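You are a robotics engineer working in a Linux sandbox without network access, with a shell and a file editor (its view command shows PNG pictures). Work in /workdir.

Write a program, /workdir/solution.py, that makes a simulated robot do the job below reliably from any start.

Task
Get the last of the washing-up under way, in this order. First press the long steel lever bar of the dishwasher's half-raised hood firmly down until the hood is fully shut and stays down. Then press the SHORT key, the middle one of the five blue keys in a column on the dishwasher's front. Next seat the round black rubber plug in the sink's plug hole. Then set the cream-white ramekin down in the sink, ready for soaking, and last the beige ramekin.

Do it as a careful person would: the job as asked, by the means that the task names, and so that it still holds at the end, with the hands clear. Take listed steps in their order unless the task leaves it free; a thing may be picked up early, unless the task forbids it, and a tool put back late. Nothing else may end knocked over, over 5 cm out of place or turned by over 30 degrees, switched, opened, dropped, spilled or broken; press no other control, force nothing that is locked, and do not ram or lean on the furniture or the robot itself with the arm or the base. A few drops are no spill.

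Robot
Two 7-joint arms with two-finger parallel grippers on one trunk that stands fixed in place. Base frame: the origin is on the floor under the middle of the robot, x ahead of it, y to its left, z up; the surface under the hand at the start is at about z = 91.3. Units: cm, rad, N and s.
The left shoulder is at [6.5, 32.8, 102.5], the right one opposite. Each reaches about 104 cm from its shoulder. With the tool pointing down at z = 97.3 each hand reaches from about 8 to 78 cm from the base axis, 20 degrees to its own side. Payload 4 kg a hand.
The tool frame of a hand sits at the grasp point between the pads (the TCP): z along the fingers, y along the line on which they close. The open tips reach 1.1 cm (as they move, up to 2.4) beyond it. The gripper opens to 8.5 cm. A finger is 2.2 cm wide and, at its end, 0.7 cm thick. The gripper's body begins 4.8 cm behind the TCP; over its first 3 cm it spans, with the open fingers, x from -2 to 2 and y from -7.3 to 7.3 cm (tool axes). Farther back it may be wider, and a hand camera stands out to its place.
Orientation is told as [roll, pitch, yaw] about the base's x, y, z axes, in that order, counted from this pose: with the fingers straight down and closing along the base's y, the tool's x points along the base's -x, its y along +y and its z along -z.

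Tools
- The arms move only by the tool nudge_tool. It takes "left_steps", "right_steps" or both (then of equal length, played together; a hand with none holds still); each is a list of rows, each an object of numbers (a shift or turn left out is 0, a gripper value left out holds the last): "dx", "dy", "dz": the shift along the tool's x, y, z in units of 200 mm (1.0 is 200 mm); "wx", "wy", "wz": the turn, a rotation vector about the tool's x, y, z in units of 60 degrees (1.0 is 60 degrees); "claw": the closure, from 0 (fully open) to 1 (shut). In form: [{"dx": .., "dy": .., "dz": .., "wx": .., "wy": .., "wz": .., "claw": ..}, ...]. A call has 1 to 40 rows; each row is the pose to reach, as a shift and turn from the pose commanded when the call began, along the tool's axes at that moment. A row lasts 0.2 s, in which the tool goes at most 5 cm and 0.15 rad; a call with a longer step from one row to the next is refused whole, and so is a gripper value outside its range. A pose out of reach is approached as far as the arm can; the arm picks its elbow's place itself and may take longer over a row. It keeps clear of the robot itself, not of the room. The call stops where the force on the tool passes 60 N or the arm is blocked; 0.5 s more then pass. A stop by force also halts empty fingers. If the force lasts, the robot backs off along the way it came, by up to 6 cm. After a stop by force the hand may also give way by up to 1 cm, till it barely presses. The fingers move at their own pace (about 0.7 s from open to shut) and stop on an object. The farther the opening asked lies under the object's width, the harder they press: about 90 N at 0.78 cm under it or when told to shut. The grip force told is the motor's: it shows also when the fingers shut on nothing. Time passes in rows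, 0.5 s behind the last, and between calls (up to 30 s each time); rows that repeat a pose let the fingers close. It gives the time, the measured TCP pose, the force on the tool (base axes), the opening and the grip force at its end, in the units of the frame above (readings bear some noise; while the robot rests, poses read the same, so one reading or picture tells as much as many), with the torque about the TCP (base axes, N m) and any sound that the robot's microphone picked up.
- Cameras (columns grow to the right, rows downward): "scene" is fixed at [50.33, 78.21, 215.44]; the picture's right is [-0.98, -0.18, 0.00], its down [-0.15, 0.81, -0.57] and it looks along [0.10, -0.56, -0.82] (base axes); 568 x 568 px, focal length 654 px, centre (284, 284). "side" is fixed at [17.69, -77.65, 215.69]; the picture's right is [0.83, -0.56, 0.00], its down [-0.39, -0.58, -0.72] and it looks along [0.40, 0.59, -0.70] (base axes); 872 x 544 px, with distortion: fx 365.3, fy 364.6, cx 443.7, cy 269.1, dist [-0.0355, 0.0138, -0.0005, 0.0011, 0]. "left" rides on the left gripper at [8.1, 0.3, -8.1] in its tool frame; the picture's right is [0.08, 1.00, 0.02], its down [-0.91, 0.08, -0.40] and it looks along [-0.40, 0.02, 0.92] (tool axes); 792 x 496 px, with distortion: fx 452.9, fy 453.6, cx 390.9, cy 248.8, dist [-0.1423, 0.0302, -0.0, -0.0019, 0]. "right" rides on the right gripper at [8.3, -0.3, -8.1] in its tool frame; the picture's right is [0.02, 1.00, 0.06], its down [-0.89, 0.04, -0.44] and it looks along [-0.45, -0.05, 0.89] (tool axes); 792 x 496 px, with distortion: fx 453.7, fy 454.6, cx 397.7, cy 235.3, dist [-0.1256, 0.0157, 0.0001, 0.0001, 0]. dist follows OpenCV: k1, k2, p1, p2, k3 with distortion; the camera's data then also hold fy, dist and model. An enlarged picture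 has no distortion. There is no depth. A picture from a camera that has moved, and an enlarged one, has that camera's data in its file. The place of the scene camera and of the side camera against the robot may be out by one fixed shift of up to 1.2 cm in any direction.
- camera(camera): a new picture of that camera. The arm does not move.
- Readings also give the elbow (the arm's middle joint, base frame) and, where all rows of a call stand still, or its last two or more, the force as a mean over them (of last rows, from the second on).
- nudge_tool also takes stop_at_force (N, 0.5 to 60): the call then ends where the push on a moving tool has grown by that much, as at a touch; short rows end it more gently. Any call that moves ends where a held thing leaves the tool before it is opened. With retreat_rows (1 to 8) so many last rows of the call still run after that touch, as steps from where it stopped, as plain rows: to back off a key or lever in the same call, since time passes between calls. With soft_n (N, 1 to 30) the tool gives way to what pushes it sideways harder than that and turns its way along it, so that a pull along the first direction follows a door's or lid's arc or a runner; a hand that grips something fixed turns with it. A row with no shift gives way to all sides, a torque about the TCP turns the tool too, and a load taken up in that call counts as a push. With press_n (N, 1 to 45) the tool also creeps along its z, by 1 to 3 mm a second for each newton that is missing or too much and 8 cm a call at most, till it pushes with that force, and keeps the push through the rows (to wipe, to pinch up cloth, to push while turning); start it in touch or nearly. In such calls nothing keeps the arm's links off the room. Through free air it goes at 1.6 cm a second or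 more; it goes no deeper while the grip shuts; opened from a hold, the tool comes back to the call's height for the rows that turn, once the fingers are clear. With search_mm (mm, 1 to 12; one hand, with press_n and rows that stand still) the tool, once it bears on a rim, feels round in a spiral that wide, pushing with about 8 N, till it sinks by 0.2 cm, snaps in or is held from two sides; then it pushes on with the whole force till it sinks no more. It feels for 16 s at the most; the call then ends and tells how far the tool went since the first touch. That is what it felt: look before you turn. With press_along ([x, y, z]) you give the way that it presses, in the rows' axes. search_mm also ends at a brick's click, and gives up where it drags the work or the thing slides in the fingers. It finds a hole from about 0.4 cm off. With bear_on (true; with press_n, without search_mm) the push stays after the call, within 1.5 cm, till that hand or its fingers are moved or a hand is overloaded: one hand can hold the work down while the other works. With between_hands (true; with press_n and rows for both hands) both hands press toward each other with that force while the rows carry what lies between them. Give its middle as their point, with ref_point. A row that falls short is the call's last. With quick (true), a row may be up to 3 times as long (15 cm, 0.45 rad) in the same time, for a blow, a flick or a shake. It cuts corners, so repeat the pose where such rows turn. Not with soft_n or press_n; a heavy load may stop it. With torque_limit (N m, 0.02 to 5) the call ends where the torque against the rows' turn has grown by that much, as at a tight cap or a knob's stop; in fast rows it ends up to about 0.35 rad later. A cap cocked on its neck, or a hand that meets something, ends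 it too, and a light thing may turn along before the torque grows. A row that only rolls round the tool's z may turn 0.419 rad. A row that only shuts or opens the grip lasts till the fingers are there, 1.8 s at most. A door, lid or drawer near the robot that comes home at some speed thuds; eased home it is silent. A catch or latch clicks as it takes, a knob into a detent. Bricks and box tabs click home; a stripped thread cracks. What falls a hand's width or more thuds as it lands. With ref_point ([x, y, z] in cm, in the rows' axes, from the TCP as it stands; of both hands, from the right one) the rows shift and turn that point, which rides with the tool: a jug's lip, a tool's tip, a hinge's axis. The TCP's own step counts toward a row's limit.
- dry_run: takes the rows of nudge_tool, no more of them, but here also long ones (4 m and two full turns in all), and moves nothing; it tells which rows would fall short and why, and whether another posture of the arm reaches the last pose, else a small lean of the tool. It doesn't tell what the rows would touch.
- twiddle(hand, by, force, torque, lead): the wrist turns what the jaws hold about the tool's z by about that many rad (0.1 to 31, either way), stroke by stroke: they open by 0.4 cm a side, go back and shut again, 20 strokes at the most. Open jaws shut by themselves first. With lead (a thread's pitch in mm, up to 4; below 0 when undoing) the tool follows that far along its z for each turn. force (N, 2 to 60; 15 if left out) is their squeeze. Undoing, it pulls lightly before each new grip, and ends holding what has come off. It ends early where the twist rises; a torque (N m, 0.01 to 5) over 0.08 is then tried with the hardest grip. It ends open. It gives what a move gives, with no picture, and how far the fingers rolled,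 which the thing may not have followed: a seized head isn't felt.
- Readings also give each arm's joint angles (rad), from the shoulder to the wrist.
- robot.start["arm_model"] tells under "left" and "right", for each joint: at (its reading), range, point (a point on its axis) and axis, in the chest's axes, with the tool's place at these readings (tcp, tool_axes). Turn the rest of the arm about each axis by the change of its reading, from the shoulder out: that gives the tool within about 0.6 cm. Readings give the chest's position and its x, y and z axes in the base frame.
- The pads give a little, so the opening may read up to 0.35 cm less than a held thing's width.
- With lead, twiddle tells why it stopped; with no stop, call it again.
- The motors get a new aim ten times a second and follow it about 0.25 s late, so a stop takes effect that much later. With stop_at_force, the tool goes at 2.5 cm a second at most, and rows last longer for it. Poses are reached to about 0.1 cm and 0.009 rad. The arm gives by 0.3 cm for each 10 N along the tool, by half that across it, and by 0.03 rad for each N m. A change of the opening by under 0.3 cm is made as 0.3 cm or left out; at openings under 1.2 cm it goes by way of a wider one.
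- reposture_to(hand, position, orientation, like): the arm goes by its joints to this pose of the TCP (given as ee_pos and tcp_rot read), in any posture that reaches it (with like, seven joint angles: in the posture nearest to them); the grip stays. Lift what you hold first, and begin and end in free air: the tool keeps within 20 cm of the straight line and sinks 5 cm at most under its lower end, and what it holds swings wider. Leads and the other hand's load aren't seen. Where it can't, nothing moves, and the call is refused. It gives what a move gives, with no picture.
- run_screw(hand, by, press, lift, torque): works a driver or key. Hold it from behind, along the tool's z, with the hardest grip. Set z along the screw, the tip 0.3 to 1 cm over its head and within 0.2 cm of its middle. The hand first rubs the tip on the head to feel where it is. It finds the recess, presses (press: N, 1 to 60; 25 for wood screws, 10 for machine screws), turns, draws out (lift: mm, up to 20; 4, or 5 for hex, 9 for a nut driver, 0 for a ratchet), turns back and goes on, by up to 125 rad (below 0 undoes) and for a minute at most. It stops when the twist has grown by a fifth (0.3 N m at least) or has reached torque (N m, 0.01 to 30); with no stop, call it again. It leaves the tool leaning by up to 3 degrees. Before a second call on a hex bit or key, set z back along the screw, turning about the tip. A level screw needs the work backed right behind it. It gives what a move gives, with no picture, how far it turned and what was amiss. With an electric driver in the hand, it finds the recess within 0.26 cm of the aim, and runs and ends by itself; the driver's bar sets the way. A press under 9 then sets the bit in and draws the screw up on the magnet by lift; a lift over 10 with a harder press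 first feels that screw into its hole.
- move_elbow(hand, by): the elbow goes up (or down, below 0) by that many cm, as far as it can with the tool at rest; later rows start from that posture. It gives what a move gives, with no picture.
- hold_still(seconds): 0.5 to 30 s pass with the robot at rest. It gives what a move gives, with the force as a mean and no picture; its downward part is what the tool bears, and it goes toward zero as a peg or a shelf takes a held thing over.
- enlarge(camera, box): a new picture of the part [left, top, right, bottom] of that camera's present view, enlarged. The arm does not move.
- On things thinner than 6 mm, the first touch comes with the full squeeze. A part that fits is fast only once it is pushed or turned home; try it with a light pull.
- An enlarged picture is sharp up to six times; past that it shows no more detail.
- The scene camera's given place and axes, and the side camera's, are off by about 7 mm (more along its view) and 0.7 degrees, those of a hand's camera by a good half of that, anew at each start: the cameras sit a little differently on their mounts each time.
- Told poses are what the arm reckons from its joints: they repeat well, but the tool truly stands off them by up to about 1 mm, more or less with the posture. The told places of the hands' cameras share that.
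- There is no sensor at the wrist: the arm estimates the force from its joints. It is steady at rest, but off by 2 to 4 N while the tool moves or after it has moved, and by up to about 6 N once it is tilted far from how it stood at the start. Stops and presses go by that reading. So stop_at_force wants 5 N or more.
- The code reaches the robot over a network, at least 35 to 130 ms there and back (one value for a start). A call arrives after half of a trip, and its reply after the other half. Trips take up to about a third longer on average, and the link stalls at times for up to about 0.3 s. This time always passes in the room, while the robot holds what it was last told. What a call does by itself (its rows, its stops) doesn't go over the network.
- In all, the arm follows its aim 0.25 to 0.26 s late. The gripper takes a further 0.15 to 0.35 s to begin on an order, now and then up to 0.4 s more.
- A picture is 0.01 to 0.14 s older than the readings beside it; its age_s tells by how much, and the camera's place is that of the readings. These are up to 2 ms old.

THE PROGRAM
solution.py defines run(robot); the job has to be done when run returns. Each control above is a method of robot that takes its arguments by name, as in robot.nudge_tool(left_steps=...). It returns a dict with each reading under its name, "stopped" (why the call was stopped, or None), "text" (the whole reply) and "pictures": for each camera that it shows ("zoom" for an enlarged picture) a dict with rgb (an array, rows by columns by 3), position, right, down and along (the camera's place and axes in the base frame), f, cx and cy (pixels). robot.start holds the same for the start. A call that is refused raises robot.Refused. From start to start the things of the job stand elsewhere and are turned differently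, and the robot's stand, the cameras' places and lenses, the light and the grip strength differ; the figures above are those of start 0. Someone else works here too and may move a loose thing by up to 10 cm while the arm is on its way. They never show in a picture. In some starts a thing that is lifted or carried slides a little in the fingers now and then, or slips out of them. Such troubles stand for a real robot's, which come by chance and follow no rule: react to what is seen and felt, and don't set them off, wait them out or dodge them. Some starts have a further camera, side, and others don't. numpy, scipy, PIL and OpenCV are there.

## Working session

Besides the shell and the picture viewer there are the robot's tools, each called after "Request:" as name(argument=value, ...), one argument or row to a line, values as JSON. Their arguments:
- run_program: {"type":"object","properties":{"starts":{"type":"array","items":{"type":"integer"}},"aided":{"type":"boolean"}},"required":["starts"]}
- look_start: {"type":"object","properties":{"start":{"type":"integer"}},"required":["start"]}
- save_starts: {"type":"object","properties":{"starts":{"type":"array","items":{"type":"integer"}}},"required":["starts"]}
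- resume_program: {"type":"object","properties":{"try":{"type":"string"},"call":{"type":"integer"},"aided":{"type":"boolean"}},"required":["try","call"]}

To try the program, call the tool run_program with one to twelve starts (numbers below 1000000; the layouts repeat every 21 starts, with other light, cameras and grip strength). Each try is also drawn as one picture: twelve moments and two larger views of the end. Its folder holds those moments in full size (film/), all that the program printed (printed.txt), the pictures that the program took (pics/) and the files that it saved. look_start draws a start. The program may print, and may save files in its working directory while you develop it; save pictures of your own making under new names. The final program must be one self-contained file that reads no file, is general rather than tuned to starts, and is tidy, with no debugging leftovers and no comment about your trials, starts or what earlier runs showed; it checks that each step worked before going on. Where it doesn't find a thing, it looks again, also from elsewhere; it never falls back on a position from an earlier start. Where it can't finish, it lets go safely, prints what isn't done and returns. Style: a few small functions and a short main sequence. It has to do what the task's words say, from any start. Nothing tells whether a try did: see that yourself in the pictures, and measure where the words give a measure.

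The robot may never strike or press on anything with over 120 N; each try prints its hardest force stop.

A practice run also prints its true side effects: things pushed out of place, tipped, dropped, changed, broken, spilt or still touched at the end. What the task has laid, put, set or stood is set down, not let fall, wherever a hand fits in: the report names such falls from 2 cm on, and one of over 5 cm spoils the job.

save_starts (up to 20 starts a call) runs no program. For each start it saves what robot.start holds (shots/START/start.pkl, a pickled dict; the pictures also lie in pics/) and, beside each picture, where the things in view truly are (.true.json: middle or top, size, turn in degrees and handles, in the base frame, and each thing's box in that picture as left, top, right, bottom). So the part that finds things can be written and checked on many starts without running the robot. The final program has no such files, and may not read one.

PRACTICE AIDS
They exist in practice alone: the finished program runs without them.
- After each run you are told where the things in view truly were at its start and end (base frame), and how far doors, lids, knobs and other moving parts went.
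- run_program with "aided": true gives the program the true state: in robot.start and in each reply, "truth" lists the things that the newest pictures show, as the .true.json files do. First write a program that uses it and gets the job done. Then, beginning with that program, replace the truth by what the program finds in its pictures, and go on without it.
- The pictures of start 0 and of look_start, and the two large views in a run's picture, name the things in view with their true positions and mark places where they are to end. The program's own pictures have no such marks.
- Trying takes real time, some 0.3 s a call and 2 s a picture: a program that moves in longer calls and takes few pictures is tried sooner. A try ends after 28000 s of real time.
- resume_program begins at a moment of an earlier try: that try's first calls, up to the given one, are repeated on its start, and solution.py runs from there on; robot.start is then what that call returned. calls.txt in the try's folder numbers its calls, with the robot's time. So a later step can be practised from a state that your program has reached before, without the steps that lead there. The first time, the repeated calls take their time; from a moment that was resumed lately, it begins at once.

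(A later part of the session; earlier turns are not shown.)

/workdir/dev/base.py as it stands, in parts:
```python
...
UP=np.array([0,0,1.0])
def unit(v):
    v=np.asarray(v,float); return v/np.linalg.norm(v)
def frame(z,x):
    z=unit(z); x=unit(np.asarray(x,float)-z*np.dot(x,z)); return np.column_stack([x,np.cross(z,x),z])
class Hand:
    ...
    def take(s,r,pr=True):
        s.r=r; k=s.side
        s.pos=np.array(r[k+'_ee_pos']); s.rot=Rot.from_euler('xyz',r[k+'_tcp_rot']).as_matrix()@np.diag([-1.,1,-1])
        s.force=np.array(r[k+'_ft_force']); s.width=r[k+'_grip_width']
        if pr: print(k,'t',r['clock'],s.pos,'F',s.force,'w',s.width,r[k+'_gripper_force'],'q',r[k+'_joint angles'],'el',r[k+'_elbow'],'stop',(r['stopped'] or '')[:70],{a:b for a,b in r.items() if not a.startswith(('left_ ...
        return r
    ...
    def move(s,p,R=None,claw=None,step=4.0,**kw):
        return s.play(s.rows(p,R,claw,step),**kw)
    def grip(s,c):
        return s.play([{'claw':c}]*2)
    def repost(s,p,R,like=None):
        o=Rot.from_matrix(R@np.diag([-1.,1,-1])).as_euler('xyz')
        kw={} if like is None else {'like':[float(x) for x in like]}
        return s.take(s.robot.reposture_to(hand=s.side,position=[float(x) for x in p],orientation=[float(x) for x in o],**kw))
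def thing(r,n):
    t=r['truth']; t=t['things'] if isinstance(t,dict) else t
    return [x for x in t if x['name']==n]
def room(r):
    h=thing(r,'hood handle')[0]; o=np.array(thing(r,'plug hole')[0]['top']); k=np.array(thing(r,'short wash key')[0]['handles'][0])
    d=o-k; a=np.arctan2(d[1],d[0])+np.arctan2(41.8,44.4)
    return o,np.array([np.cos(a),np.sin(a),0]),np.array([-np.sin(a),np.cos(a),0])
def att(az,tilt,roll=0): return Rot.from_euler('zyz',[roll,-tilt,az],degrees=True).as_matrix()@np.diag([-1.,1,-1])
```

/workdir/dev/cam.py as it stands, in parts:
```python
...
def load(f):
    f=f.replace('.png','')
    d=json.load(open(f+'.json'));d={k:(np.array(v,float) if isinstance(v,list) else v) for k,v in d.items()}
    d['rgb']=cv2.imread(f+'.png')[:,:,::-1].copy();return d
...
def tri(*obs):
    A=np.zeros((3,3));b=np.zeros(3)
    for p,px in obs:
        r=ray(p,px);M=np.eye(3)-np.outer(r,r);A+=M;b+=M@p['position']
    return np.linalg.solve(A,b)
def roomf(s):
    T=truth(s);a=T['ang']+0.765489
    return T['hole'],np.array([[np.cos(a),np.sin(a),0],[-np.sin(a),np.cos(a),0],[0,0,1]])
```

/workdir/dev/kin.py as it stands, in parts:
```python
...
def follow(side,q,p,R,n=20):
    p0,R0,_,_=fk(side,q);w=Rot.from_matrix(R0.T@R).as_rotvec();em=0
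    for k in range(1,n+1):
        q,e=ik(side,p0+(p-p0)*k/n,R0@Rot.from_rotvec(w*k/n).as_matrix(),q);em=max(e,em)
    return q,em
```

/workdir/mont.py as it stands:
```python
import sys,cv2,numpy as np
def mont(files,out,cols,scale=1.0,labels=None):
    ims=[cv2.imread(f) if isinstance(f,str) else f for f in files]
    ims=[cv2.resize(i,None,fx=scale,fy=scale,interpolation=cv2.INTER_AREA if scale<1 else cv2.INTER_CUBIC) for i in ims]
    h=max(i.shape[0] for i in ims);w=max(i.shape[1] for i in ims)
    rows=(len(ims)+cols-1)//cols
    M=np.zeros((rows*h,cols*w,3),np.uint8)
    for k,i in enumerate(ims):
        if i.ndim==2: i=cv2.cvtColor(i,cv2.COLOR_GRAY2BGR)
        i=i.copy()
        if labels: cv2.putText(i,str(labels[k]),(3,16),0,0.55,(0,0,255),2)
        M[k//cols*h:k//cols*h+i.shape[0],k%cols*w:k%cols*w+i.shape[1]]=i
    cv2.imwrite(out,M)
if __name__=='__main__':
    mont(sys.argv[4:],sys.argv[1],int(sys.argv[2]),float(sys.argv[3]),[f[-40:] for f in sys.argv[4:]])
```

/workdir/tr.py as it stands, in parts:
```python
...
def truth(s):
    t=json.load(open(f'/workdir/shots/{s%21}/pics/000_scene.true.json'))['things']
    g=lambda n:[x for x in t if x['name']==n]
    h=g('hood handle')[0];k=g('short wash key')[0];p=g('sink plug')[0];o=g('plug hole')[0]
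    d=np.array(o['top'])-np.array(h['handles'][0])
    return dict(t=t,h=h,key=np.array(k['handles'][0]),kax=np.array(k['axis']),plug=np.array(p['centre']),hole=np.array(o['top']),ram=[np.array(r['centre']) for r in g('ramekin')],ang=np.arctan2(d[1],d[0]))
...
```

View /workdir/v/a.png

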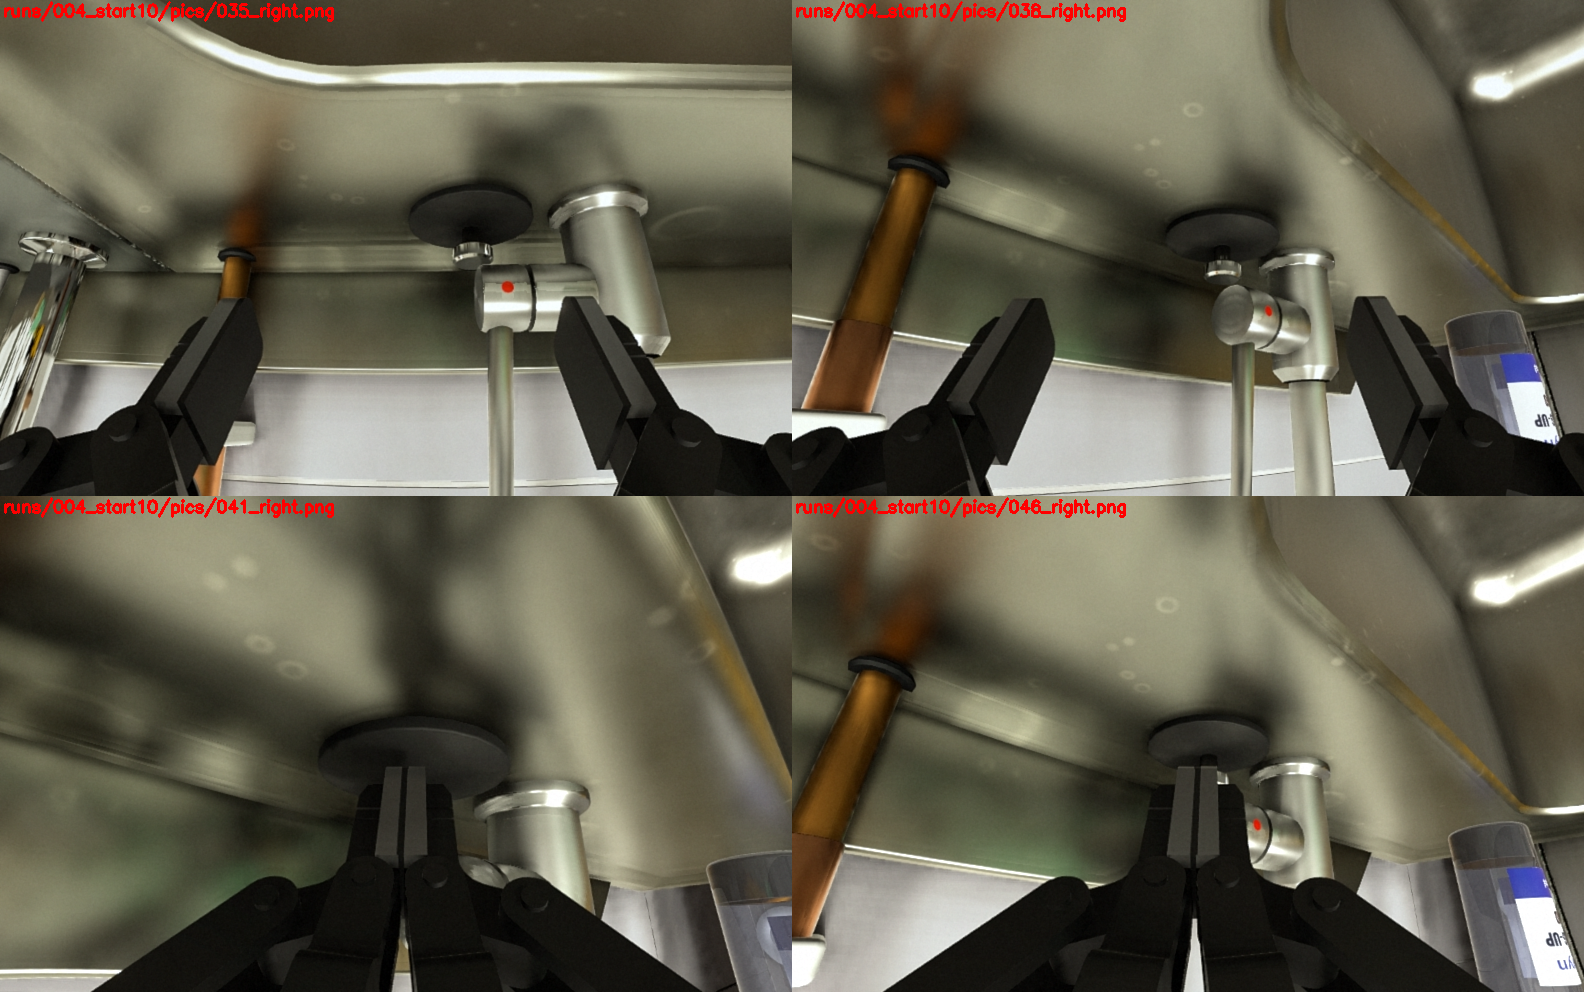

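View /workdir/runs/004_start10/film.png

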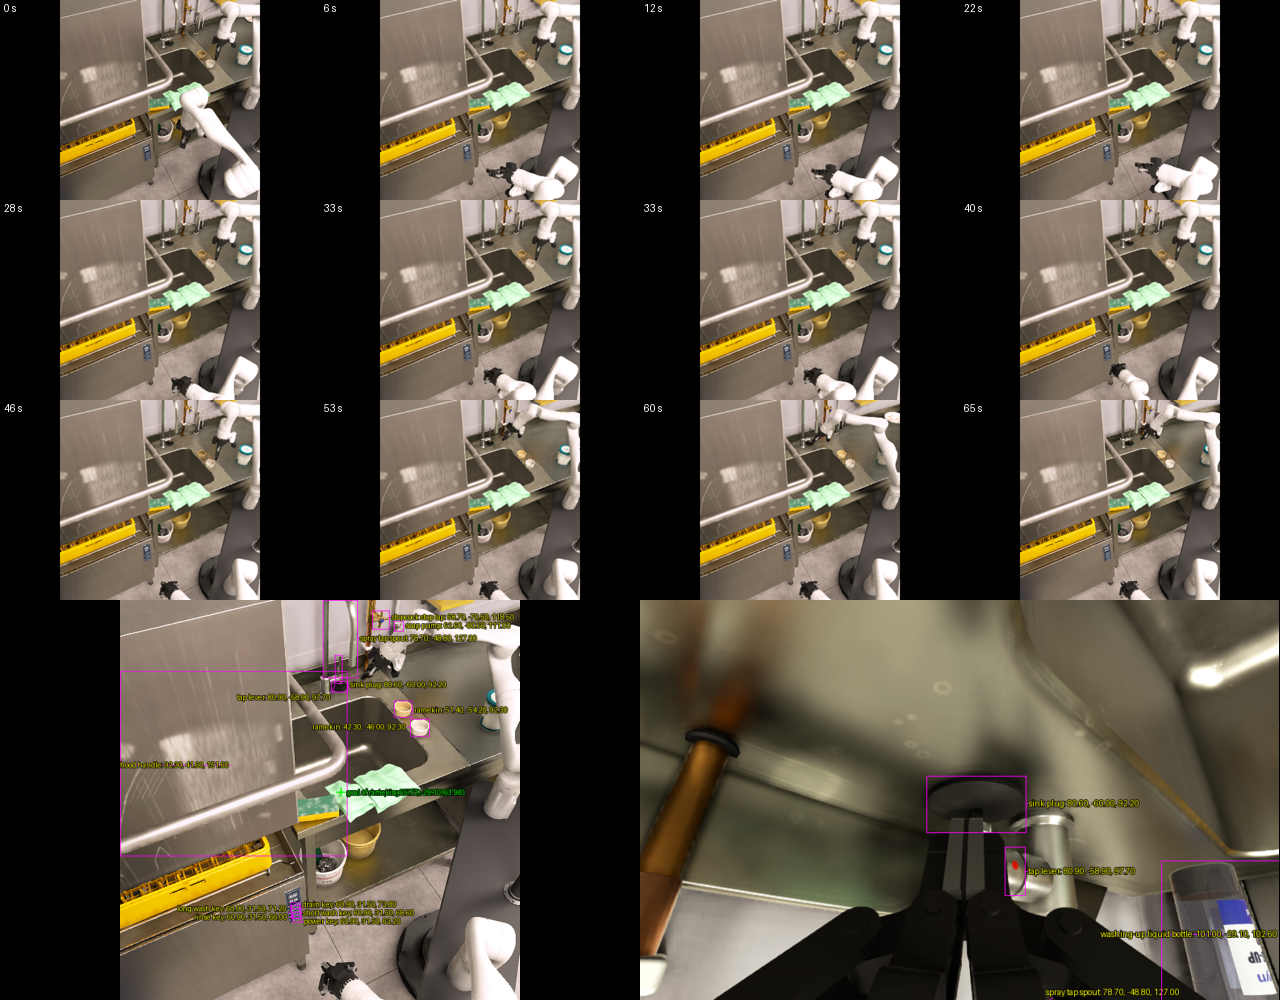

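```bash
cd /workdir; cat > dev/t1.py <<'E'
import sys;sys.path[:0]=['/workdir','/workdir/dev']
from base import *;from kin import *;from tr import truth
for side in('left','right'):
    print(ik(side,np.array(M[side]['tcp'])+[0,0,102.5],att(0,0),[0,0,0,1.57,0,1.57,1.57]))
    q0=np.array(M[side]['at']);q1=np.array([0,0,0,1.57,0,1.57,1.57])
    print([ (fk(side,q0+(q1-q0)*t)[0].round().tolist(),fk(side,q0+(q1-q0)*t)[2][5].round().tolist()) for t in (.25,.5,.75,1)])
for sg,yaw in ((1,.45),(1,0),(-1,0),(-1,.2)):
  Q={};print(sg,yaw)
  for s in (0,1,7,8,11,13,15):
    T=truth(s);u=unit(T['kax']);v=np.cross(UP,u);k=T['key'];a=np.degrees(np.arctan2(u[1],u[0]))
    q=[0,0,0,1.57,0,1.57,1.57];rv=lambda d:Rot.from_rotvec(v*np.radians(d)).as_matrix()
    B=rv(12)@frame(u+yaw*v,sg*v)
    for name,p,R in (('dn',np.array([38,38,100]),att(0,0)),('look0',np.array([42,45,88]),att(a+10,35)),('mid',k-32*u+6*v+45*UP,B),('hi',k-30*u+2*v+84*UP,B),('bar',k-15*u+8*v+84*UP,B),('d1',k-13*u+8*v+63*UP,rv(-15)@B),('down',k-5*u+8*v+42*UP,rv(-30)@B),('back',k-17*u+4*v+38*UP,rv(-30)@B),('pre',k-18*u+10*UP,att(a+10,45)),('key',k-2*u+1*UP,att(a+10,45))):
        q,e=follow('left',q,p,R,8);P=fk('left',q)[2];Q.setdefault(name,[]).append(np.r_[q,e,(P[3]-k)@np.array([u,v,UP]).T])
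  for n,x in Q.items(): print(n,np.min(x,0).round(1),np.max(x,0).round(1))
from cam import *
o,R=roomf(10);D='runs/004_start10/pics/'
p=[load(D+k+'_right') for k in('035','038')]
for n,a,b in (('hubend',(481,299),(1233-792,314)),('red',(507,287),(1269-792,311)),('knobtop',(473,262),(1223-792,272)),('disc',(471,218),(1222-792,236)),('stickfoot',(500,330),(1242-792,346))):
    print(n,R@(tri((p[0],a),(p[1],b))-o))
E
python3 dev/t1.py
```

```text
(array([-0.01, -0.  ,  0.01,  1.59,  0.  ,  1.55,  3.05]), np.float64(0.10861330844928692))
[([34.0, 35.0, 118.0], [30.0, 34.0, 149.0]), ([33.0, 33.0, 119.0], [28.0, 32.0, 150.0]), ([35.0, 32.0, 117.0], [32.0, 30.0, 148.0]), ([37.0, 33.0, 114.0], [37.0, 33.0, 145.0])]
(array([ 0.  , -0.  ,  0.03,  1.6 ,  0.  ,  1.55,  3.05]), np.float64(0.11075016100590188))
[([33.0, -35.0, 119.0], [28.0, -36.0, 149.0]), ([31.0, -34.0, 121.0], [25.0, -32.0, 151.0]), ([33.0, -32.0, 118.0], [30.0, -29.0, 149.0]), ([37.0, -33.0, 114.0], [37.0, -33.0, 145.0])]
1 0.45
dn [ -1.    0.2  -1.    1.9   0.2   1.1   3.1   0.  -57.  -34.2  74.5] [ -1.    0.2  -1.    1.9   0.2   1.1   3.1   0.  -39.3 -20.6  75.8]
look0 [ -1.7   1.1  -2.3   2.2   1.3   0.7   3.1   0.  -81.8 -13.8  22.9] [ -1.4   1.8  -1.6   2.3   1.4   1.7   3.1   0.  -66.1   2.7  53.5]
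mid [ -1.5   1.6  -3.1   2.    1.3   0.8   3.1   1.  -85.7  -8.1  19.3] [ -1.    1.9  -2.3   2.4   1.6   2.    3.1   1.6 -59.2  11.7  33.3]
hi [ -1.5   0.9  -3.1   1.    1.5   1.6   3.1   1.3 -63.7  -9.6  56.3] [ -0.9   1.   -3.    1.4   1.6   1.8   3.1   1.7 -58.    2.   60.6]
bar [ -1.1   0.8  -3.    0.8   1.6   1.3   3.1   1.3 -56.5  -9.1  59. ] [ -0.7   0.9  -2.6   1.2   1.6   1.7   3.1   1.7 -47.7   2.9  61.9]
d1 [ -1.8   0.9  -2.4   1.7   1.6   0.    3.1   0.3 -72.6 -16.1  42.9] [ -1.2   1.3  -1.8   2.1   2.5   0.6   3.1   1.2 -66.4  -4.9  60.6]
down [ -1.4   1.8  -1.8   2.    3.1   0.4   3.1   0.3 -61.3  -4.4  22.2] [ -0.8   1.9  -1.7   2.5   3.1   1.1   3.1   0.5 -55.4  13.2  24.1]
back [ -2.    1.9  -1.7   2.2   3.1   0.2   3.1   0.3 -73.1 -15.7  14.7] [ -1.1   2.   -1.6   2.5   3.1   1.2   3.1   0.9 -67.    6.2  18.9]
pre [ -1.7   1.   -1.8   2.    1.7  -0.2   2.5   0.  -70.7  -9.4  18.4] [ -1.    1.9  -0.8   2.5   2.1   1.3   2.9   0.3 -57.8   8.9  56.8]
key [ -1.2   1.6  -1.7   1.8   2.1   0.5   2.4   0.  -54.5   0.1  11.9] [ -0.6   2.1  -1.2   2.3   2.5   1.3   2.7   0.  -50.2   9.1  32.4]
1 0
dn [ -1.    0.2  -1.    1.9   0.2   1.1   3.1   0.  -57.  -34.2  74.5] [ -1.    0.2  -1.    1.9   0.2   1.1   3.1   0.  -39.3 -20.6  75.8]
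look0 [ -1.7   1.1  -2.3   2.2   1.3   0.7   3.1   0.  -81.8 -13.8  22.9] [ -1.4   1.8  -1.6   2.3   1.4   1.7   3.1   0.  -66.1   2.7  53.5]
mid [ -1.2   1.8  -3.1   1.7   1.2   1.8   3.1   1.3 -60.2  -2.9  18.8] [ -0.8   1.9  -3.1   2.3   1.5   2.    3.1   1.9 -52.9  12.5  23. ]
hi [ -1.3   1.   -3.1   0.7   1.4   1.7   3.1   1.5 -59.1  -7.   52.5] [ -0.8   1.1  -3.1   1.3   1.5   1.8   3.1   2.  -55.2   7.1  56.2]
bar [ -1.    0.8  -3.1   0.1   1.5   1.6   3.1   1.7 -49.2 -11.9  55.7] [ -0.5   1.   -3.    1.    1.8   1.7   3.1   2.3 -43.7   6.7  63.3]
d1 [ -1.    1.6  -3.1   1.4   1.6   1.2   3.1   1.4 -53.4   0.5  29.4] [ -0.6   1.7  -2.8   1.9   1.6   1.5   3.1   1.9 -43.1  14.4  32.1]
down [ -1.1   1.9  -3.1   1.6   1.6  -0.1   3.1   0.4 -64.   -8.3   8.4] [ -0.5   2.2  -1.8   2.2   3.1   1.2   3.1   2.3 -37.8  10.5  22.7]
back [ -1.4   1.9  -3.1   1.9   1.5  -0.2   3.1   0.4 -76.2  -7.4   8.4] [ -0.7   2.2  -1.7   2.5   3.1   1.4   3.1   2.  -44.8   4.4  19.2]
pre [ -1.6   1.5  -2.    2.    1.7   0.7   2.3   0.  -69.6  -9.9   9.7] [ -1.    2.2  -1.4   2.5   2.2   1.6   3.1   0.2 -61.8  10.7  37.9]
key [ -1.2   1.7  -1.9   1.8   2.1   0.7   2.3   0.  -54.7  -3.9   9.5] [ -0.6   2.2  -1.3   2.3   2.5   1.3   3.    0.  -50.2  12.8  28.1]
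-1 0
dn [ -1.    0.2  -1.    1.9   0.2   1.1   3.1   0.  -57.  -34.2  74.5] [ -1.    0.2  -1.    1.9   0.2   1.1   3.1   0.  -39.3 -20.6  75.8]
look0 [ -1.7   1.1  -2.3   2.2   1.3   0.7   3.1   0.  -81.8 -13.8  22.9] [ -1.4   1.8  -1.6   2.3   1.4   1.7   3.1   0.  -66.1   2.7  53.5]
mid [ -2.1   1.4  -2.4   1.5   0.3   1.    1.8   0.  -81.8 -18.   27.7] [ -1.4   1.7  -2.    2.    1.    1.2   2.6   0.  -77.   -0.5  39.7]
hi [ -1.9   0.7  -2.7   0.   -0.    1.4   1.8   0.  -70.2 -16.1  61.1] [ -1.1   0.9  -2.    1.    0.8   2.    2.3   0.  -53.4  -3.3  65.6]
bar [ -1.6   0.6  -2.7   0.    0.1   1.3   1.8   0.  -59.  -18.9  63.1] [ -0.6   0.8  -1.9   0.8   1.4   1.8   2.5   0.6 -41.7   0.6  68.7]
d1 [ -1.8   1.2  -2.8   1.4   0.1   0.5   1.6   0.  -70.6  -5.4  32.3] [ -0.9   1.6  -2.    1.8   1.4   1.2   2.5   0.  -53.3   7.3  48.5]
down [ -1.5   1.5  -2.7   1.6   0.4  -0.4   1.8   0.  -65.6  -7.3   8.6] [ -0.7   2.2  -1.5   2.1   1.4   0.9   2.9   0.  -47.9  11.5  35.2]
back [ -1.9   1.6  -2.2   1.8   0.4  -0.4   1.6   0.  -77.7 -13.6   8.8] [ -1.1   2.2  -1.4   2.3   1.7   0.8   2.9   0.  -63.5   4.1  31.3]
pre [ -1.7   1.2  -1.8   2.    1.7   0.6   1.8   0.  -69.6 -10.   17.6] [ -1.    2.   -1.1   2.5   2.6   1.2   3.1   0.1 -63.5   9.8  47.1]
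key [ -1.2   1.5  -1.8   1.8   2.1   0.8   1.7   0.  -54.3  -4.1   9.8] [ -0.6   2.2  -1.1   2.3   2.7   1.3   2.9   0.  -45.9  14.2  35.8]
-1 0.2
dn [ -1.    0.2  -1.    1.9   0.2   1.1   3.1   0.  -57.  -34.2  74.5] [ -1.    0.2  -1.    1.9   0.2   1.1   3.1   0.  -39.3 -20.6  75.8]
look0 [ -1.7   1.1  -2.3   2.2   1.3   0.7   3.1   0.  -81.8 -13.8  22.9] [ -1.4   1.8  -1.6   2.3   1.4   1.7   3.1   0.  -66.1   2.7  53.5]
mid [ -2.3   1.4  -2.5   1.7   0.3   0.8   1.6   0.  -84.2 -23.5  28.7] [ -1.4   1.7  -1.9   2.2   1.3   1.    2.5   0.  -78.8  -2.6  41.9]
hi [ -2.1   0.7  -2.7   0.6   0.    1.4   1.6   0.  -72.2 -21.6  61.5] [ -1.2   0.9  -2.1   1.1   0.9   1.5   2.2   0.  -62.8  -5.6  65.4]
bar [ -1.8   0.6  -2.4   0.4   0.    1.2   1.6   0.  -61.8 -15.7  63.4] [ -0.8   0.8  -1.9   1.    1.1   1.4   2.2   0.  -52.8  -1.6  67.9]
d1 [ -1.9   1.   -2.1   1.6   0.1   0.1   1.    0.  -74.1 -12.1  46.2] [ -1.1   1.3  -2.    2.    1.5   0.5   2.4   0.  -68.6   0.6  56.4]
down [ -1.5   1.1  -2.    1.8   0.5  -1.1   0.9   0.  -64.3  -5.3  15.8] [ -0.8   2.   -1.    2.3   2.6   0.3   2.8   0.  -57.7   9.4  51.7]
back [ -2.    1.2  -1.8   2.    0.5  -1.1   0.9   0.  -74.3 -15.7  13.8] [ -1.2   2.1  -0.9   2.4   2.5   0.3   2.8   0.  -68.7   7.   48.2]
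pre [ -1.7   0.8  -1.7   2.    1.   -1.1   1.4   0.  -70.8 -10.   21.5] [  0.1   1.9   0.4   2.5   3.    1.1   3.1   0.1 -29.9   0.9  61.8]
key [ -1.3   1.1  -1.6   1.8   0.7  -0.9   1.4   0.  -54.7  -8.5  11.5] [  0.4   2.1   0.3   2.3   2.9   1.2   2.9   0.  -18.6   4.2  53.6]
hubend [ 31.4  -12.95  33.75]
red [ 29.64 -11.89  33.71]
knobtop [ 31.94 -13.19  31.27]
disc [ 32.03 -13.1   28.62]
stickfoot [ 31.58 -12.07  35.39]
```

```bash
cd /workdir; cat > dev/e3.py <<'E'
def run(robot):
    L=Hand(robot,'left');R=Hand(robot,'right')
    o,u,v=room(robot.start); P=lambda a,b,c:o+a*u+b*v+c*UP
    a=np.degrees(np.arctan2(u[1],u[0]));k=P(-44.4,41.8,6.7)
    inv=lambda p:np.array([u,v,UP])@(np.array(p)-o)
    el=lambda H:H.take(robot.move_elbow(hand=H.side,by=30))
    B=frame(u+.2*v-.14*UP,-v)
    L.move([28,48,102],att(a+35,45,-30));el(L)
    L.move(k-24*u+8*v+14*UP,B);el(L);robot.camera(camera='left')
    L.move(k-32*u+6*v+55*UP,B)
    bar=P(-59.5,49,90.8)
    L.move(bar-12*B[:,2],B);el(L);L.move(bar-.5*B[:,2],B,stop_at_force=15);L.grip(1)
    for i in range(6):
        d=-UP if i==0 else unit(L.pos-last)
        last=L.pos
        r=L.move(L.pos+d*10,step=.3,soft_n=8,stop_at_force=45)
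        if r['stopped']:break
    L.grip(0);el(L)
    L.move(L.pos-15*L.rot[:,2])
    A=frame(u+.15*v-.15*UP,-v);tip=A@[0,0,2.3]
    L.move(k-24*u+10*UP,A,claw=1);el(L)
    L.move(k-tip-6*u,A);robot.camera(camera='left')
    L.move(k-tip-1.5*u,A)
    r=L.move(k-tip+1.5*u,step=.15,stop_at_force=6);print(inv(L.pos+tip),thing(r,'short wash key')[0]['now'])
    r=L.move(k-tip+1.5*u,step=.1,stop_at_force=15);print(inv(L.pos+tip),thing(r,'short wash key')[0]['now'])
    L.move(k-tip-6*u,A);robot.camera(camera='left');L.take(robot.hold_still(seconds=3));robot.camera(camera='left')
    L.move(k-24*u+10*UP,A)
    pl=lambda r:print('plug',inv(thing(r,'sink plug')[0]['centre']),thing(r,'sink plug')[0]['tilt'],'tcp',inv(R.pos))
    R.repost(P(-12,-20,55),att(a+30,25,180),[0,.2,0,1.5,0,1.1,0]);robot.camera(camera='right')
    R.move(P(8,-22,53),att(a+20,30,180));robot.camera(camera='right')
    c=np.array(thing(robot.start,'sink plug')[0]['centre']);c[2]=o[2]+28.9
    for tilt,to,az in((70,P(25,-19,28.9),10),(30,P(0,0,0),60)):
        A=att(a+12,tilt,180);low=A@[-1.1,0,2.2];tip=A@[0,0,1.3];tip[2]=low[2]-.7
        R.move(c-tip-10*A[:,2]+2*UP,A,claw=.5);el(R);robot.camera(camera='right')
        R.move(c-tip-5*A[:,2],A)
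        pl(R.move(c-tip,A,stop_at_force=6));robot.camera(camera='right')
        pl(R.grip(1))
        if tilt==70:
            pl(R.move(R.pos+.2*UP));pl(R.move(to-tip+.3*UP,step=1))
        else:
            pl(R.move(R.pos+6*UP,step=1));robot.camera(camera='right');A=att(a+az,tilt,180);t2=A@[0,0,1.3];tip[:2]=t2[:2]
            pl(R.move(to-tip+35*UP,A));el(R);robot.camera(camera='right')
            pl(R.move(to-tip+3*UP,A));robot.camera(camera='right');robot.camera(camera='side');robot.camera(camera='scene')
        pl(R.move(to-tip-1*UP,A,step=.15,stop_at_force=6))
        pl(R.grip(.5))
        pl(R.move(R.pos-8*A[:,2]));c=to
    robot.camera(camera='right')
    R.move(R.pos+30*UP)
E
cat dev/base.py dev/e3.py > solution.py
```

```text
(no output)
```

Request:
run_program(
  starts=[10],
  aided=true,
)

```text
start 10: the program ran to its end; ended at 150 s after 67 calls; force stops 0; side effects: none; picture: runs/005_start10/film.png
truly, at the start (base frame, cm): hood handle middle [92.3, 41.6, 151.6], turned to 30.0 degrees (shut 0.0, open 60.0); short wash key middle [60.9, 31.5, 68.6], slid to -0.0 (shut 0.0, open 0.2); sink plug middle [80.6, -60.0, 92.2], turned -3.0 degrees; plug hole top [65.7, -29.1, 61.9], turned -132.0 degrees; ramekin middle [42.3, -46.0, 92.3], turned -134.0 degrees; sink top [65.7, -29.1, 61.9], turned -132.0 degrees; ramekin middle [51.4, -54.2, 92.3], turned -132.0 degrees; microfibre cloth middle [46.1, -14.5, 91.7], its own corners [[45.0, -2.6, 89.7], [44.6, -3.4, 91.4], [57.8, -13.9, 89.2], [56.6, -13.0, 87.7]], 46% lying open; lid middle [19.7, -58.1, 103.9], turned -59.0 degrees; stain powder tub middle [19.7, -58.1, 97.8], turned -59.0 degrees; microfibre cloth middle [56.1, -4.4, 91.5], its own corners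 [[52.0, 5.3, 90.9], [53.1, 4.3, 93.2], [65.7, -6.2, 89.8], [63.8, -2.9, 87.2]], 48% lying open; scouring sponge middle [64.8, 6.0, 93.1]
truly, at the end (base frame, cm): hood handle middle [96.8, 37.5, 125.5], turned to -0.0 degrees (shut 0.0, open 60.0); short wash key middle [60.9, 31.5, 68.6], slid to -0.0 (shut 0.0, open 0.2); sink plug middle [66.6, -28.8, 63.3], turned 44.0 degrees; plug hole top [65.7, -29.1, 61.9], turned -132.0 degrees; ramekin middle [42.3, -46.0, 92.3], turned -134.0 degrees; sink top [65.7, -29.1, 61.9], turned -132.0 degrees; ramekin middle [51.4, -54.2, 92.3], turned -132.0 degrees; microfibre cloth middle [46.1, -14.5, 91.7], its own corners [[45.0, -2.6, 89.7], [44.6, -3.4, 91.4], [57.8, -13.9, 89.2], [56.6, -13.0, 87.7]], 46% lying open; drain key middle [60.9, 31.5, 73.8], slid to -0.0 (shut 0.0, open 0.2); long wash key middle [60.9, 31.5, 71.2], slid to -0.0 (shut 0.0, open 0.2); rinse key middle [60.9, 31.5, 66.0], slid to -0.0 (shut 0.0, open 0.2); microfibre cloth middle [56.1, -4.4, 91.5], its own corners [[52.0, 5.3, 90.9], [53.1, 4.3, 93.2], [65.7, -6.2, 89.8], [63.8, -2.9, 87.2]], 48% lying open; power key middle [60.9, 31.5, 63.2], slid to -0.0 (shut 0.0, open 0.2); tap lever middle [80.9, -58.9, 97.7], turned to -0.0 degrees (shut 0.0, open 40.0); spray tap spout middle [78.7, -48.8, 127.0], turned to 0.0 degrees (shut 0.0, open 60.0); scouring sponge middle [64.8, 6.0, 93.1]
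truly, parts that move: hood handle turns from 0 (shut) to 60 (open) degrees: 30 at the start, -0 to 30 on the way, -0 at the end; short wash key slides from 0 (shut) to 2 (open) mm: -0 at the start, -0 to 1.9 on the way, -0 at the end; drain key slides from 0 (shut) to 2 (open) mm: -0 at the start, -0 to -0 on the way, -0 at the end; long wash key slides from 0 (shut) to 2 (open) mm: -0 at the start, -0 to -0 on the way, -0 at the end; rinse key slides from 0 (shut) to 2 (open) mm: -0 at the start, -0 to -0 on the way, -0 at the end; power key slides from 0 (shut) to 2 (open) mm: -0 at the start, -0 to -0 on the way, -0 at the end; right slide block turns from -2 (shut) to 62 (open) degrees: 30 at the start, -0 to 30 on the way, -0 at the end; dishwasher hood slides from 0 (shut) to 495 (open) mm: 141.1 at the start, 0.3 to 141.1 on the way, 0.3 at the end
of reach, approached as far as the arm can': 'row 1'}
right t 126.1 [ 68.78 -58.39  98.23] F [-0.7 -1.3 -2.6] w 4.28 0.1 q [-0.18, 0.597, 0.278, 1.391, -0.12, 0.651, -0.084] el [29.29, -37.79, 137.18] stop  {}
right t 128.7 [ 70.92 -59.53  94.02] F [-1.9 -0.4 -0.1] w 4.28 0.3 q [-0.216, 0.695, 0.248, 1.349, -0.145, 0.599, -0.059] el [32.28, -39.29, 134.7] stop  {}
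plug [ 25.74 -18.79  30.3 ] 0 tcp [ 24.28 -19.07  32.12]
right t 130.4 [ 70.88 -59.58  94.29] F [-6.4  0.8  3.4] w 2.0 44.7 q [-0.218, 0.689, 0.246, 1.353, -0.145, 0.597, -0.058] el [32.1, -39.3, 134.79] stop  {}
plug [ 25.74 -18.79  30.4 ] 0 tcp [ 24.28 -19.14  32.39]
right t 132.2 [ 70.95 -59.57  99.94] F [-3.2 -3.1 -3.8] w 2.0 44.6 q [-0.211, 0.639, 0.264, 1.251, -0.129, 0.752, -0.07] el [30.61, -38.88, 136.1] stop  {}
plug [ 25.81 -18.86  36.  ] 0 tcp [ 24.33 -19.08  38.04]
right t 134.5 [ 64.99 -29.31 100.12] F [-0.4 -2.1 -4.4] w 2.0 44.6 q [-0.143, 0.407, -0.164, 1.639, -0.164, 0.609, 0.436] el [22.29, -35.9, 141.21] stop  {}
plug [ 0.39  0.62 36.2 ] 0 tcp [-0.39 -0.63 38.22]
right t 135.5 [ 65.   -29.3  100.11] F [-1.8 -1.1 -2.9] w 2.0 45.0 q [-0.145, 0.408, -0.164, 1.639, -0.166, 0.611, 0.436] el [22.3, -35.91, 141.11] stop  {'right hand out of reach, approached as far as the arm can': 'row 1'}
right t 138.8 [ 65.2  -29.3   68.08] F [-2.1  0.  -2.2] w 2.0 44.7 q [-0.218, 1.038, -0.283, 1.841, -0.113, -0.204, 0.564] el [41.19, -41.4, 124.01] stop  {}
plug [0.47 0.83 4.1 ] 0 tcp [-0.24 -0.48  6.18]
right t 143.9 [ 65.19 -29.35  65.41] F [-1.5 -1.6 -0.4] w 2.0 45.0 q [-0.222, 1.103, -0.283, 1.822, -0.096, -0.246, 0.565] el [42.4, -41.79, 121.62] stop stopped in row 21 (right hand): the force on the tool changed by as mu {'stopped in row 21 (right hand)': "the force on the tool changed by as much as was asked; the commanded pose now lies on the row's line, as far along as the tool got"}
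plug [0.53 0.75 1.5 ] 0 tcp [-0.21 -0.53  3.51]
right t 146.1 [ 65.07 -29.34  65.3 ] F [-1.  -1.5 -2.1] w 4.24 0.1 q [-0.222, 1.105, -0.283, 1.824, -0.094, -0.251, 0.565] el [42.5, -41.79, 121.61] stop  {}
plug [0.47 0.83 1.4 ] 0 tcp [-0.31 -0.6   3.4 ]
right t 147.3 [ 61.22 -30.46  72.21] F [-1.1 -1.5 -3.1] w 4.24 0.2 q [-0.276, 0.915, -0.311, 1.993, -0.087, -0.223, 0.548] el [37.79, -42.6, 128.29] stop  {}
plug [0.47 0.83 1.4 ] 0 tcp [-2.41 -4.01 10.31]
right t 150.4 [ 61.31 -30.41 102.21] F [-1.7 -0.5 -3.7] w 4.24 0.0 q [-0.279, 0.316, -0.295, 1.719, -0.126, 0.623, 0.412] el [18.2, -37.11, 142.49] stop  {}
```

```bash
cd /workdir; head -50 runs/005_start10/printed.txt | sed -e "s/'stopped in row.*tool got\"//" -e 's/stopped in row.*as mu/FORCE/' -e 's/hand out of reach, approached as far as the arm can/OOR/' | cut -c1-230 ; python3 mont.py v/a.png 3 .66 $(ls runs/005_start10/pics/*.png | tail -n +5 | grep -v scene)
```

```text
left t 2.4 [ 27.97  47.99 102.  ] F [-0.6  1.8  0.7] w 8.52 0.0 q [1.304, -1.51, 0.243, 2.428, 0.937, 1.669, 2.92] el [-4.51, 73.71, 105.19] stop  {}
left t 3.6 [ 27.99  47.97 102.02] F [-1.1  2.9  0.2] w 8.52 0.1 q [1.173, -1.47, 0.354, 2.429, 0.941, 1.522, 3.026] el [-9.7, 71.8, 106.99] stop  {'left OOR': 'row 1'}
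left t 7.6 [48.41 53.69 82.58] F [-1.8  2.3 -0.2] w 8.52 0.0 q [1.124, -2.201, 1.527, 1.955, 1.056, 0.789, 2.651] el [-7.81, 64.51, 78.2] stop  {}
left t 9.5 [48.41 53.67 82.6 ] F [-1.4  2.1 -0.5] w 8.52 0.1 q [1.14, -1.934, 1.799, 1.957, 0.585, 0.531, 3.061] el [-9.33, 69.49, 88.09] stop  {'left OOR': 'row 1'}
left t 12.6 [ 41.14  57.6  123.68] F [-2.3  3.2 -0.5] w 8.52 0.0 q [1.07, -1.321, 1.035, 1.749, 0.243, 0.906, 2.426] el [-12.71, 69.09, 113.39] stop  {}
left t 14.8 [ 44.25  53.34 154.28] F [-2.7  3.3 -0.2] w 8.52 0.0 q [1.361, -0.756, 0.946, 0.829, 0.108, 1.346, 2.154] el [0.88, 61.0, 133.5] stop  {}
left t 18.9 [ 44.27  53.26 154.24] F [-1.9  2.1  0.2] w 8.52 0.0 q [1.429, -0.279, 2.457, 0.836, -1.306, 1.737, 2.674] el [6.1, 44.31, 142.99] stop  {'left OOR': 'row 1'}
left t 24.1 [ 54.05  47.44 152.78] F [-3.2  4.  -0.9] w 8.52 0.0 q [1.651, -0.239, 2.405, 0.946, -1.19, 1.463, 2.704] el [8.4, 42.39, 143.49] stop  {}
left t 26.1 [ 54.    47.44 152.85] F [-2.2  3.8  2.6] w 2.44 44.9 q [1.649, -0.237, 2.405, 0.946, -1.192, 1.461, 2.704] el [8.4, 42.39, 143.49] stop  {}
left t 33.8 [ 54.12  47.32 143.07] F [2.2 2.3 6.9] w 2.44 44.5 q [1.222, -0.209, 1.981, 1.438, -1.288, 1.304, 3.087] el [4.6, 41.2, 143.79] stop  {}
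left t 41.3 [ 55.16  46.38 133.22] F [ 1.1 -1.9  8.4] w 2.48 45.3 q [1.236, -0.838, 1.304, 1.799, -0.724, 0.501, 3.079] el [-3.21, 62.5, 131.1] stop  {}
left t 48.8 [ 57.06  44.68 123.55] F [ 1.9 -1.9  7.4] w 2.48 44.9 q [1.454, -1.292, 1.258, 2.056, -0.374, 0.07, 3.082] el [2.2, 73.1, 114.68] stop  {}
left t 56.4 [ 59.8   42.19 114.16] F [ 2.5 -1.9  5.7] w 2.48 44.3 q [1.62, -1.679, 1.353, 2.164, 0.003, -0.126, 3.082] el [9.1, 74.79, 98.6] stop  {}
left t 61.7 [ 61.23  40.89 110.48] F [-3.2  4.7  2.9] w 2.48 44.9 q [1.7, -1.93, 1.381, 2.159, 0.279, -0.145, 3.042] el [12.2, 72.11, 88.3] stop FORCEc {}
left t 63.5 [ 61.34  40.93 110.35] F [-2.4  4.1 -0.4] w 8.52 0.0 q [1.7, -1.923, 1.386, 2.159, 0.283, -0.154, 3.042] el [12.2, 72.19, 88.59] stop  {}
left t 67.8 [ 61.43  40.96 110.34] F [-3.2  3.1 -0.5] w 8.52 0.1 q [1.796, -1.194, 2.126, 2.152, 1.312, -1.023, 1.672] el [16.19, 70.6, 118.51] stop  {}
left t 70.0 [ 48.93  47.6  105.25] F [-3.   4.2 -1.6] w 8.52 0.0 q [1.457, -1.26, 2.3, 2.243, 1.749, -1.108, 1.525] el [3.1, 72.79, 115.8] stop  {}
left t 72.8 [42.95 47.8  78.59] F [-1.4  1.8  0. ] w 0.0 33.9 q [1.482, -1.4, 2.691, 2.072, 2.084, -0.888, 1.625] el [4.1, 74.4, 109.9] stop  {}
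left t 74.5 [42.98 47.83 78.59] F [-1.9  3.1  0.4] w 0.0 33.3 q [1.756, -1.306, 3.03, 2.061, 1.892, -1.244, 1.775] el [15.19, 72.6, 113.61] stop  {'left OOR': 'row 1'}
left t 76.1 [54.52 36.99 68.92] F [-3.   3.3  0.2] w 0.0 34.4 q [1.85, -1.716, 2.639, 1.951, 1.606, -0.829, 2.047] el [19.2, 72.61, 96.7] stop  {}
left t 77.2 [57.72 33.89 68.94] F [-2.6  2.8 -0.9] w 0.0 34.0 q [1.939, -1.744, 2.571, 1.943, 1.466, -0.798, 2.138] el [22.51, 71.1, 95.6] stop  {}
left t 80.6 [58.82 33.03 68.97] F [-3.6  4.8 -0.7] w 0.0 34.0 q [1.965, -1.752, 2.545, 1.932, 1.431, -0.782, 2.159] el [23.51, 70.6, 95.2] stop FORCEc {'heard': 'click', }
[-44.52  41.81   6.73] 0.16
left t 83.2 [58.84 33.   68.97] F [-4.1  5.5  0.1] w 0.0 33.8 q [1.962, -1.754, 2.541, 1.932, 1.431, -0.777, 2.161] el [23.4, 70.59, 95.12] stop FORCEc {}
[-44.48  41.8    6.73] 0.19
left t 84.3 [54.55 36.9  68.92] F [-2.1  1.8  0.3] w 0.0 33.5 q [1.841, -1.726, 2.628, 1.951, 1.609, -0.817, 2.061] el [18.79, 72.71, 96.28] stop  {}
left t 88.1 [54.56 36.9  68.92] F [-2.   2.1  0.2] w 0.0 34.1 q [1.841, -1.726, 2.628, 1.95, 1.611, -0.817, 2.058] el [18.79, 72.71, 96.28] stop  {}
left t 90.6 [43.04 47.77 78.61] F [-1.3  3.  -1.2] w 0.0 34.7 q [1.491, -1.395, 2.7, 2.075, 2.07, -0.894, 1.635] el [4.41, 74.38, 110.1] stop  {}
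right t 98.3 [ 43.36 -35.92 116.88] F [-1.8  0.  -3.8] w 8.52 0.0 q [-0.11, -0.162, -0.075, 1.705, 0.066, 1.169, -0.187] el [-0.9, -32.8, 144.01] stop  {}
right t 101.0 [ 56.85 -50.7  114.92] F [ 0.3 -0.3 -2.3] w 8.52 0.0 q [-0.241, 0.166, 0.091, 1.477, 0.023, 0.977, -0.073] el [12.71, -35.2, 144.01] stop  {}
right t 104.3 [ 71.28 -54.78  98.61] F [ 0.2 -0.5 -3.2] w 4.24 0.0 q [0.408, 0.792, 0.89, 1.998, 0.038, -0.581, -0.649] el [34.11, -21.72, 131.72] stop  {}
right t 106.7 [ 71.3  -54.82  98.65] F [-1.2  0.8 -2.1] w 4.24 0.0 q [-0.007, 0.637, 0.246, 1.983, -0.405, -0.667, 0.073] el [31.21, -33.7, 136.2] stop  {'right OOR': 'row 1'}
right t 107.8 [ 75.62 -57.02  95.  ] F [ 0.5 -1.3 -0.5] w 4.24 0.0 q [-0.059, 0.778, 0.229, 1.84, -0.367, -0.665, 0.031] el [35.6, -35.28, 132.31] stop  {}
right t 110.6 [ 79.2  -59.18  93.42] F [-1.  -0.3 -1.1] w 4.24 0.5 q [-0.094, 0.862, 0.23, 1.698, -0.353, -0.607, 0.028] el [37.9, -36.6, 129.68] stop FORCEc {}
plug [ 31.77 -12.93  30.3 ] 0 tcp [ 30.19 -13.26  31.52]
right t 112.4 [ 79.1  -58.93  93.47] F [-2.   2.2 -2.7] w 2.48 45.1 q [-0.091, 0.866, 0.23, 1.709, -0.346, -0.634, 0.03] el [37.89, -36.51, 129.6] stop  {}
plug [ 31.77 -12.93  30.3 ] 0 tcp [ 29.94 -13.14  31.57]
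right t 113.2 [ 79.09 -58.95  93.48] F [-2.2  2.1 -4.7] w 2.4 44.8 q [-0.091, 0.866, 0.23, 1.709, -0.346, -0.632, 0.031] el [37.88, -36.41, 129.69] stop  {}
plug [ 31.77 -12.93  30.3 ] 0 tcp [ 29.95 -13.16  31.58]
right t 115.6 [ 70.47 -59.49  93.81] F [ 1.  -0.8 -1.9] w 2.0 44.7 q [-0.169, 0.754, 0.188, 1.993, -0.215, -0.805, -0.047] el [34.39, -38.41, 133.1] stop  {}
plug [ 25.74 -18.79  30.6 ] 1 tcp [ 23.92 -19.35  31.91]
right t 117.5 [ 70.47 -59.5   93.56] F [ 0.5  0.1 -0.7] w 2.0 45.2 q [-0.169, 0.763, 0.188, 1.997, -0.213, -0.819, -0.051] el [34.61, -38.51, 132.79] stop FORCEc {}
plug [ 25.74 -18.79  30.4 ] 1 tcp [ 23.92 -19.35  31.66]
right t 119.9 [ 70.62 -59.47  93.56] F [ 0.2 -0.9 -2.2] w 4.28 0.1 q [-0.168, 0.759, 0.19, 1.988, -0.216, -0.799, -0.045] el [34.5, -38.41, 132.9] stop  {}
plug [ 25.74 -18.79  30.3 ] 0 tcp [ 24.02 -19.23  31.66]
right t 121.1 [ 64.02 -55.66  96.27] F [ 0.5 -0.6 -4.5] w 4.28 0.0 q [-0.106, 0.616, 0.192, 2.224, -0.257, -0.894, -0.031] el [30.21, -36.19, 136.69] stop  {}
plug [ 25.74 -18.79  30.3 ] 0 tcp [ 16.56 -20.83  34.37]
right t 123.6 [ 66.63 -57.07 104.58] F [-1.6 -0.9 -3.8] w 4.28 0.0 q [-0.014, 0.511, 0.529, 1.368, -0.269, 0.803, 0.024] el [26.89, -33.91, 139.0] stop  {}
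right t 124.9 [ 66.67 -57.08 104.63] F [-0.6 -0.8 -0.9] w 4.28 0.1 q [-0.148, 0.49, 0.302, 1.361, -0.089, 0.787, -0.105] el [25.69, -36.51, 139.5] stop  {'right OOR': 'row 1'}
right t 126.1 [ 68.78 -58.39  98.23] F [-0.7 -1.3 -2.6] w 4.28 0.1 q [-0.18, 0.597, 0.278, 1.391, -0.12, 0.651, -0.084] el [29.29, -37.79, 137.18] stop  {}
```

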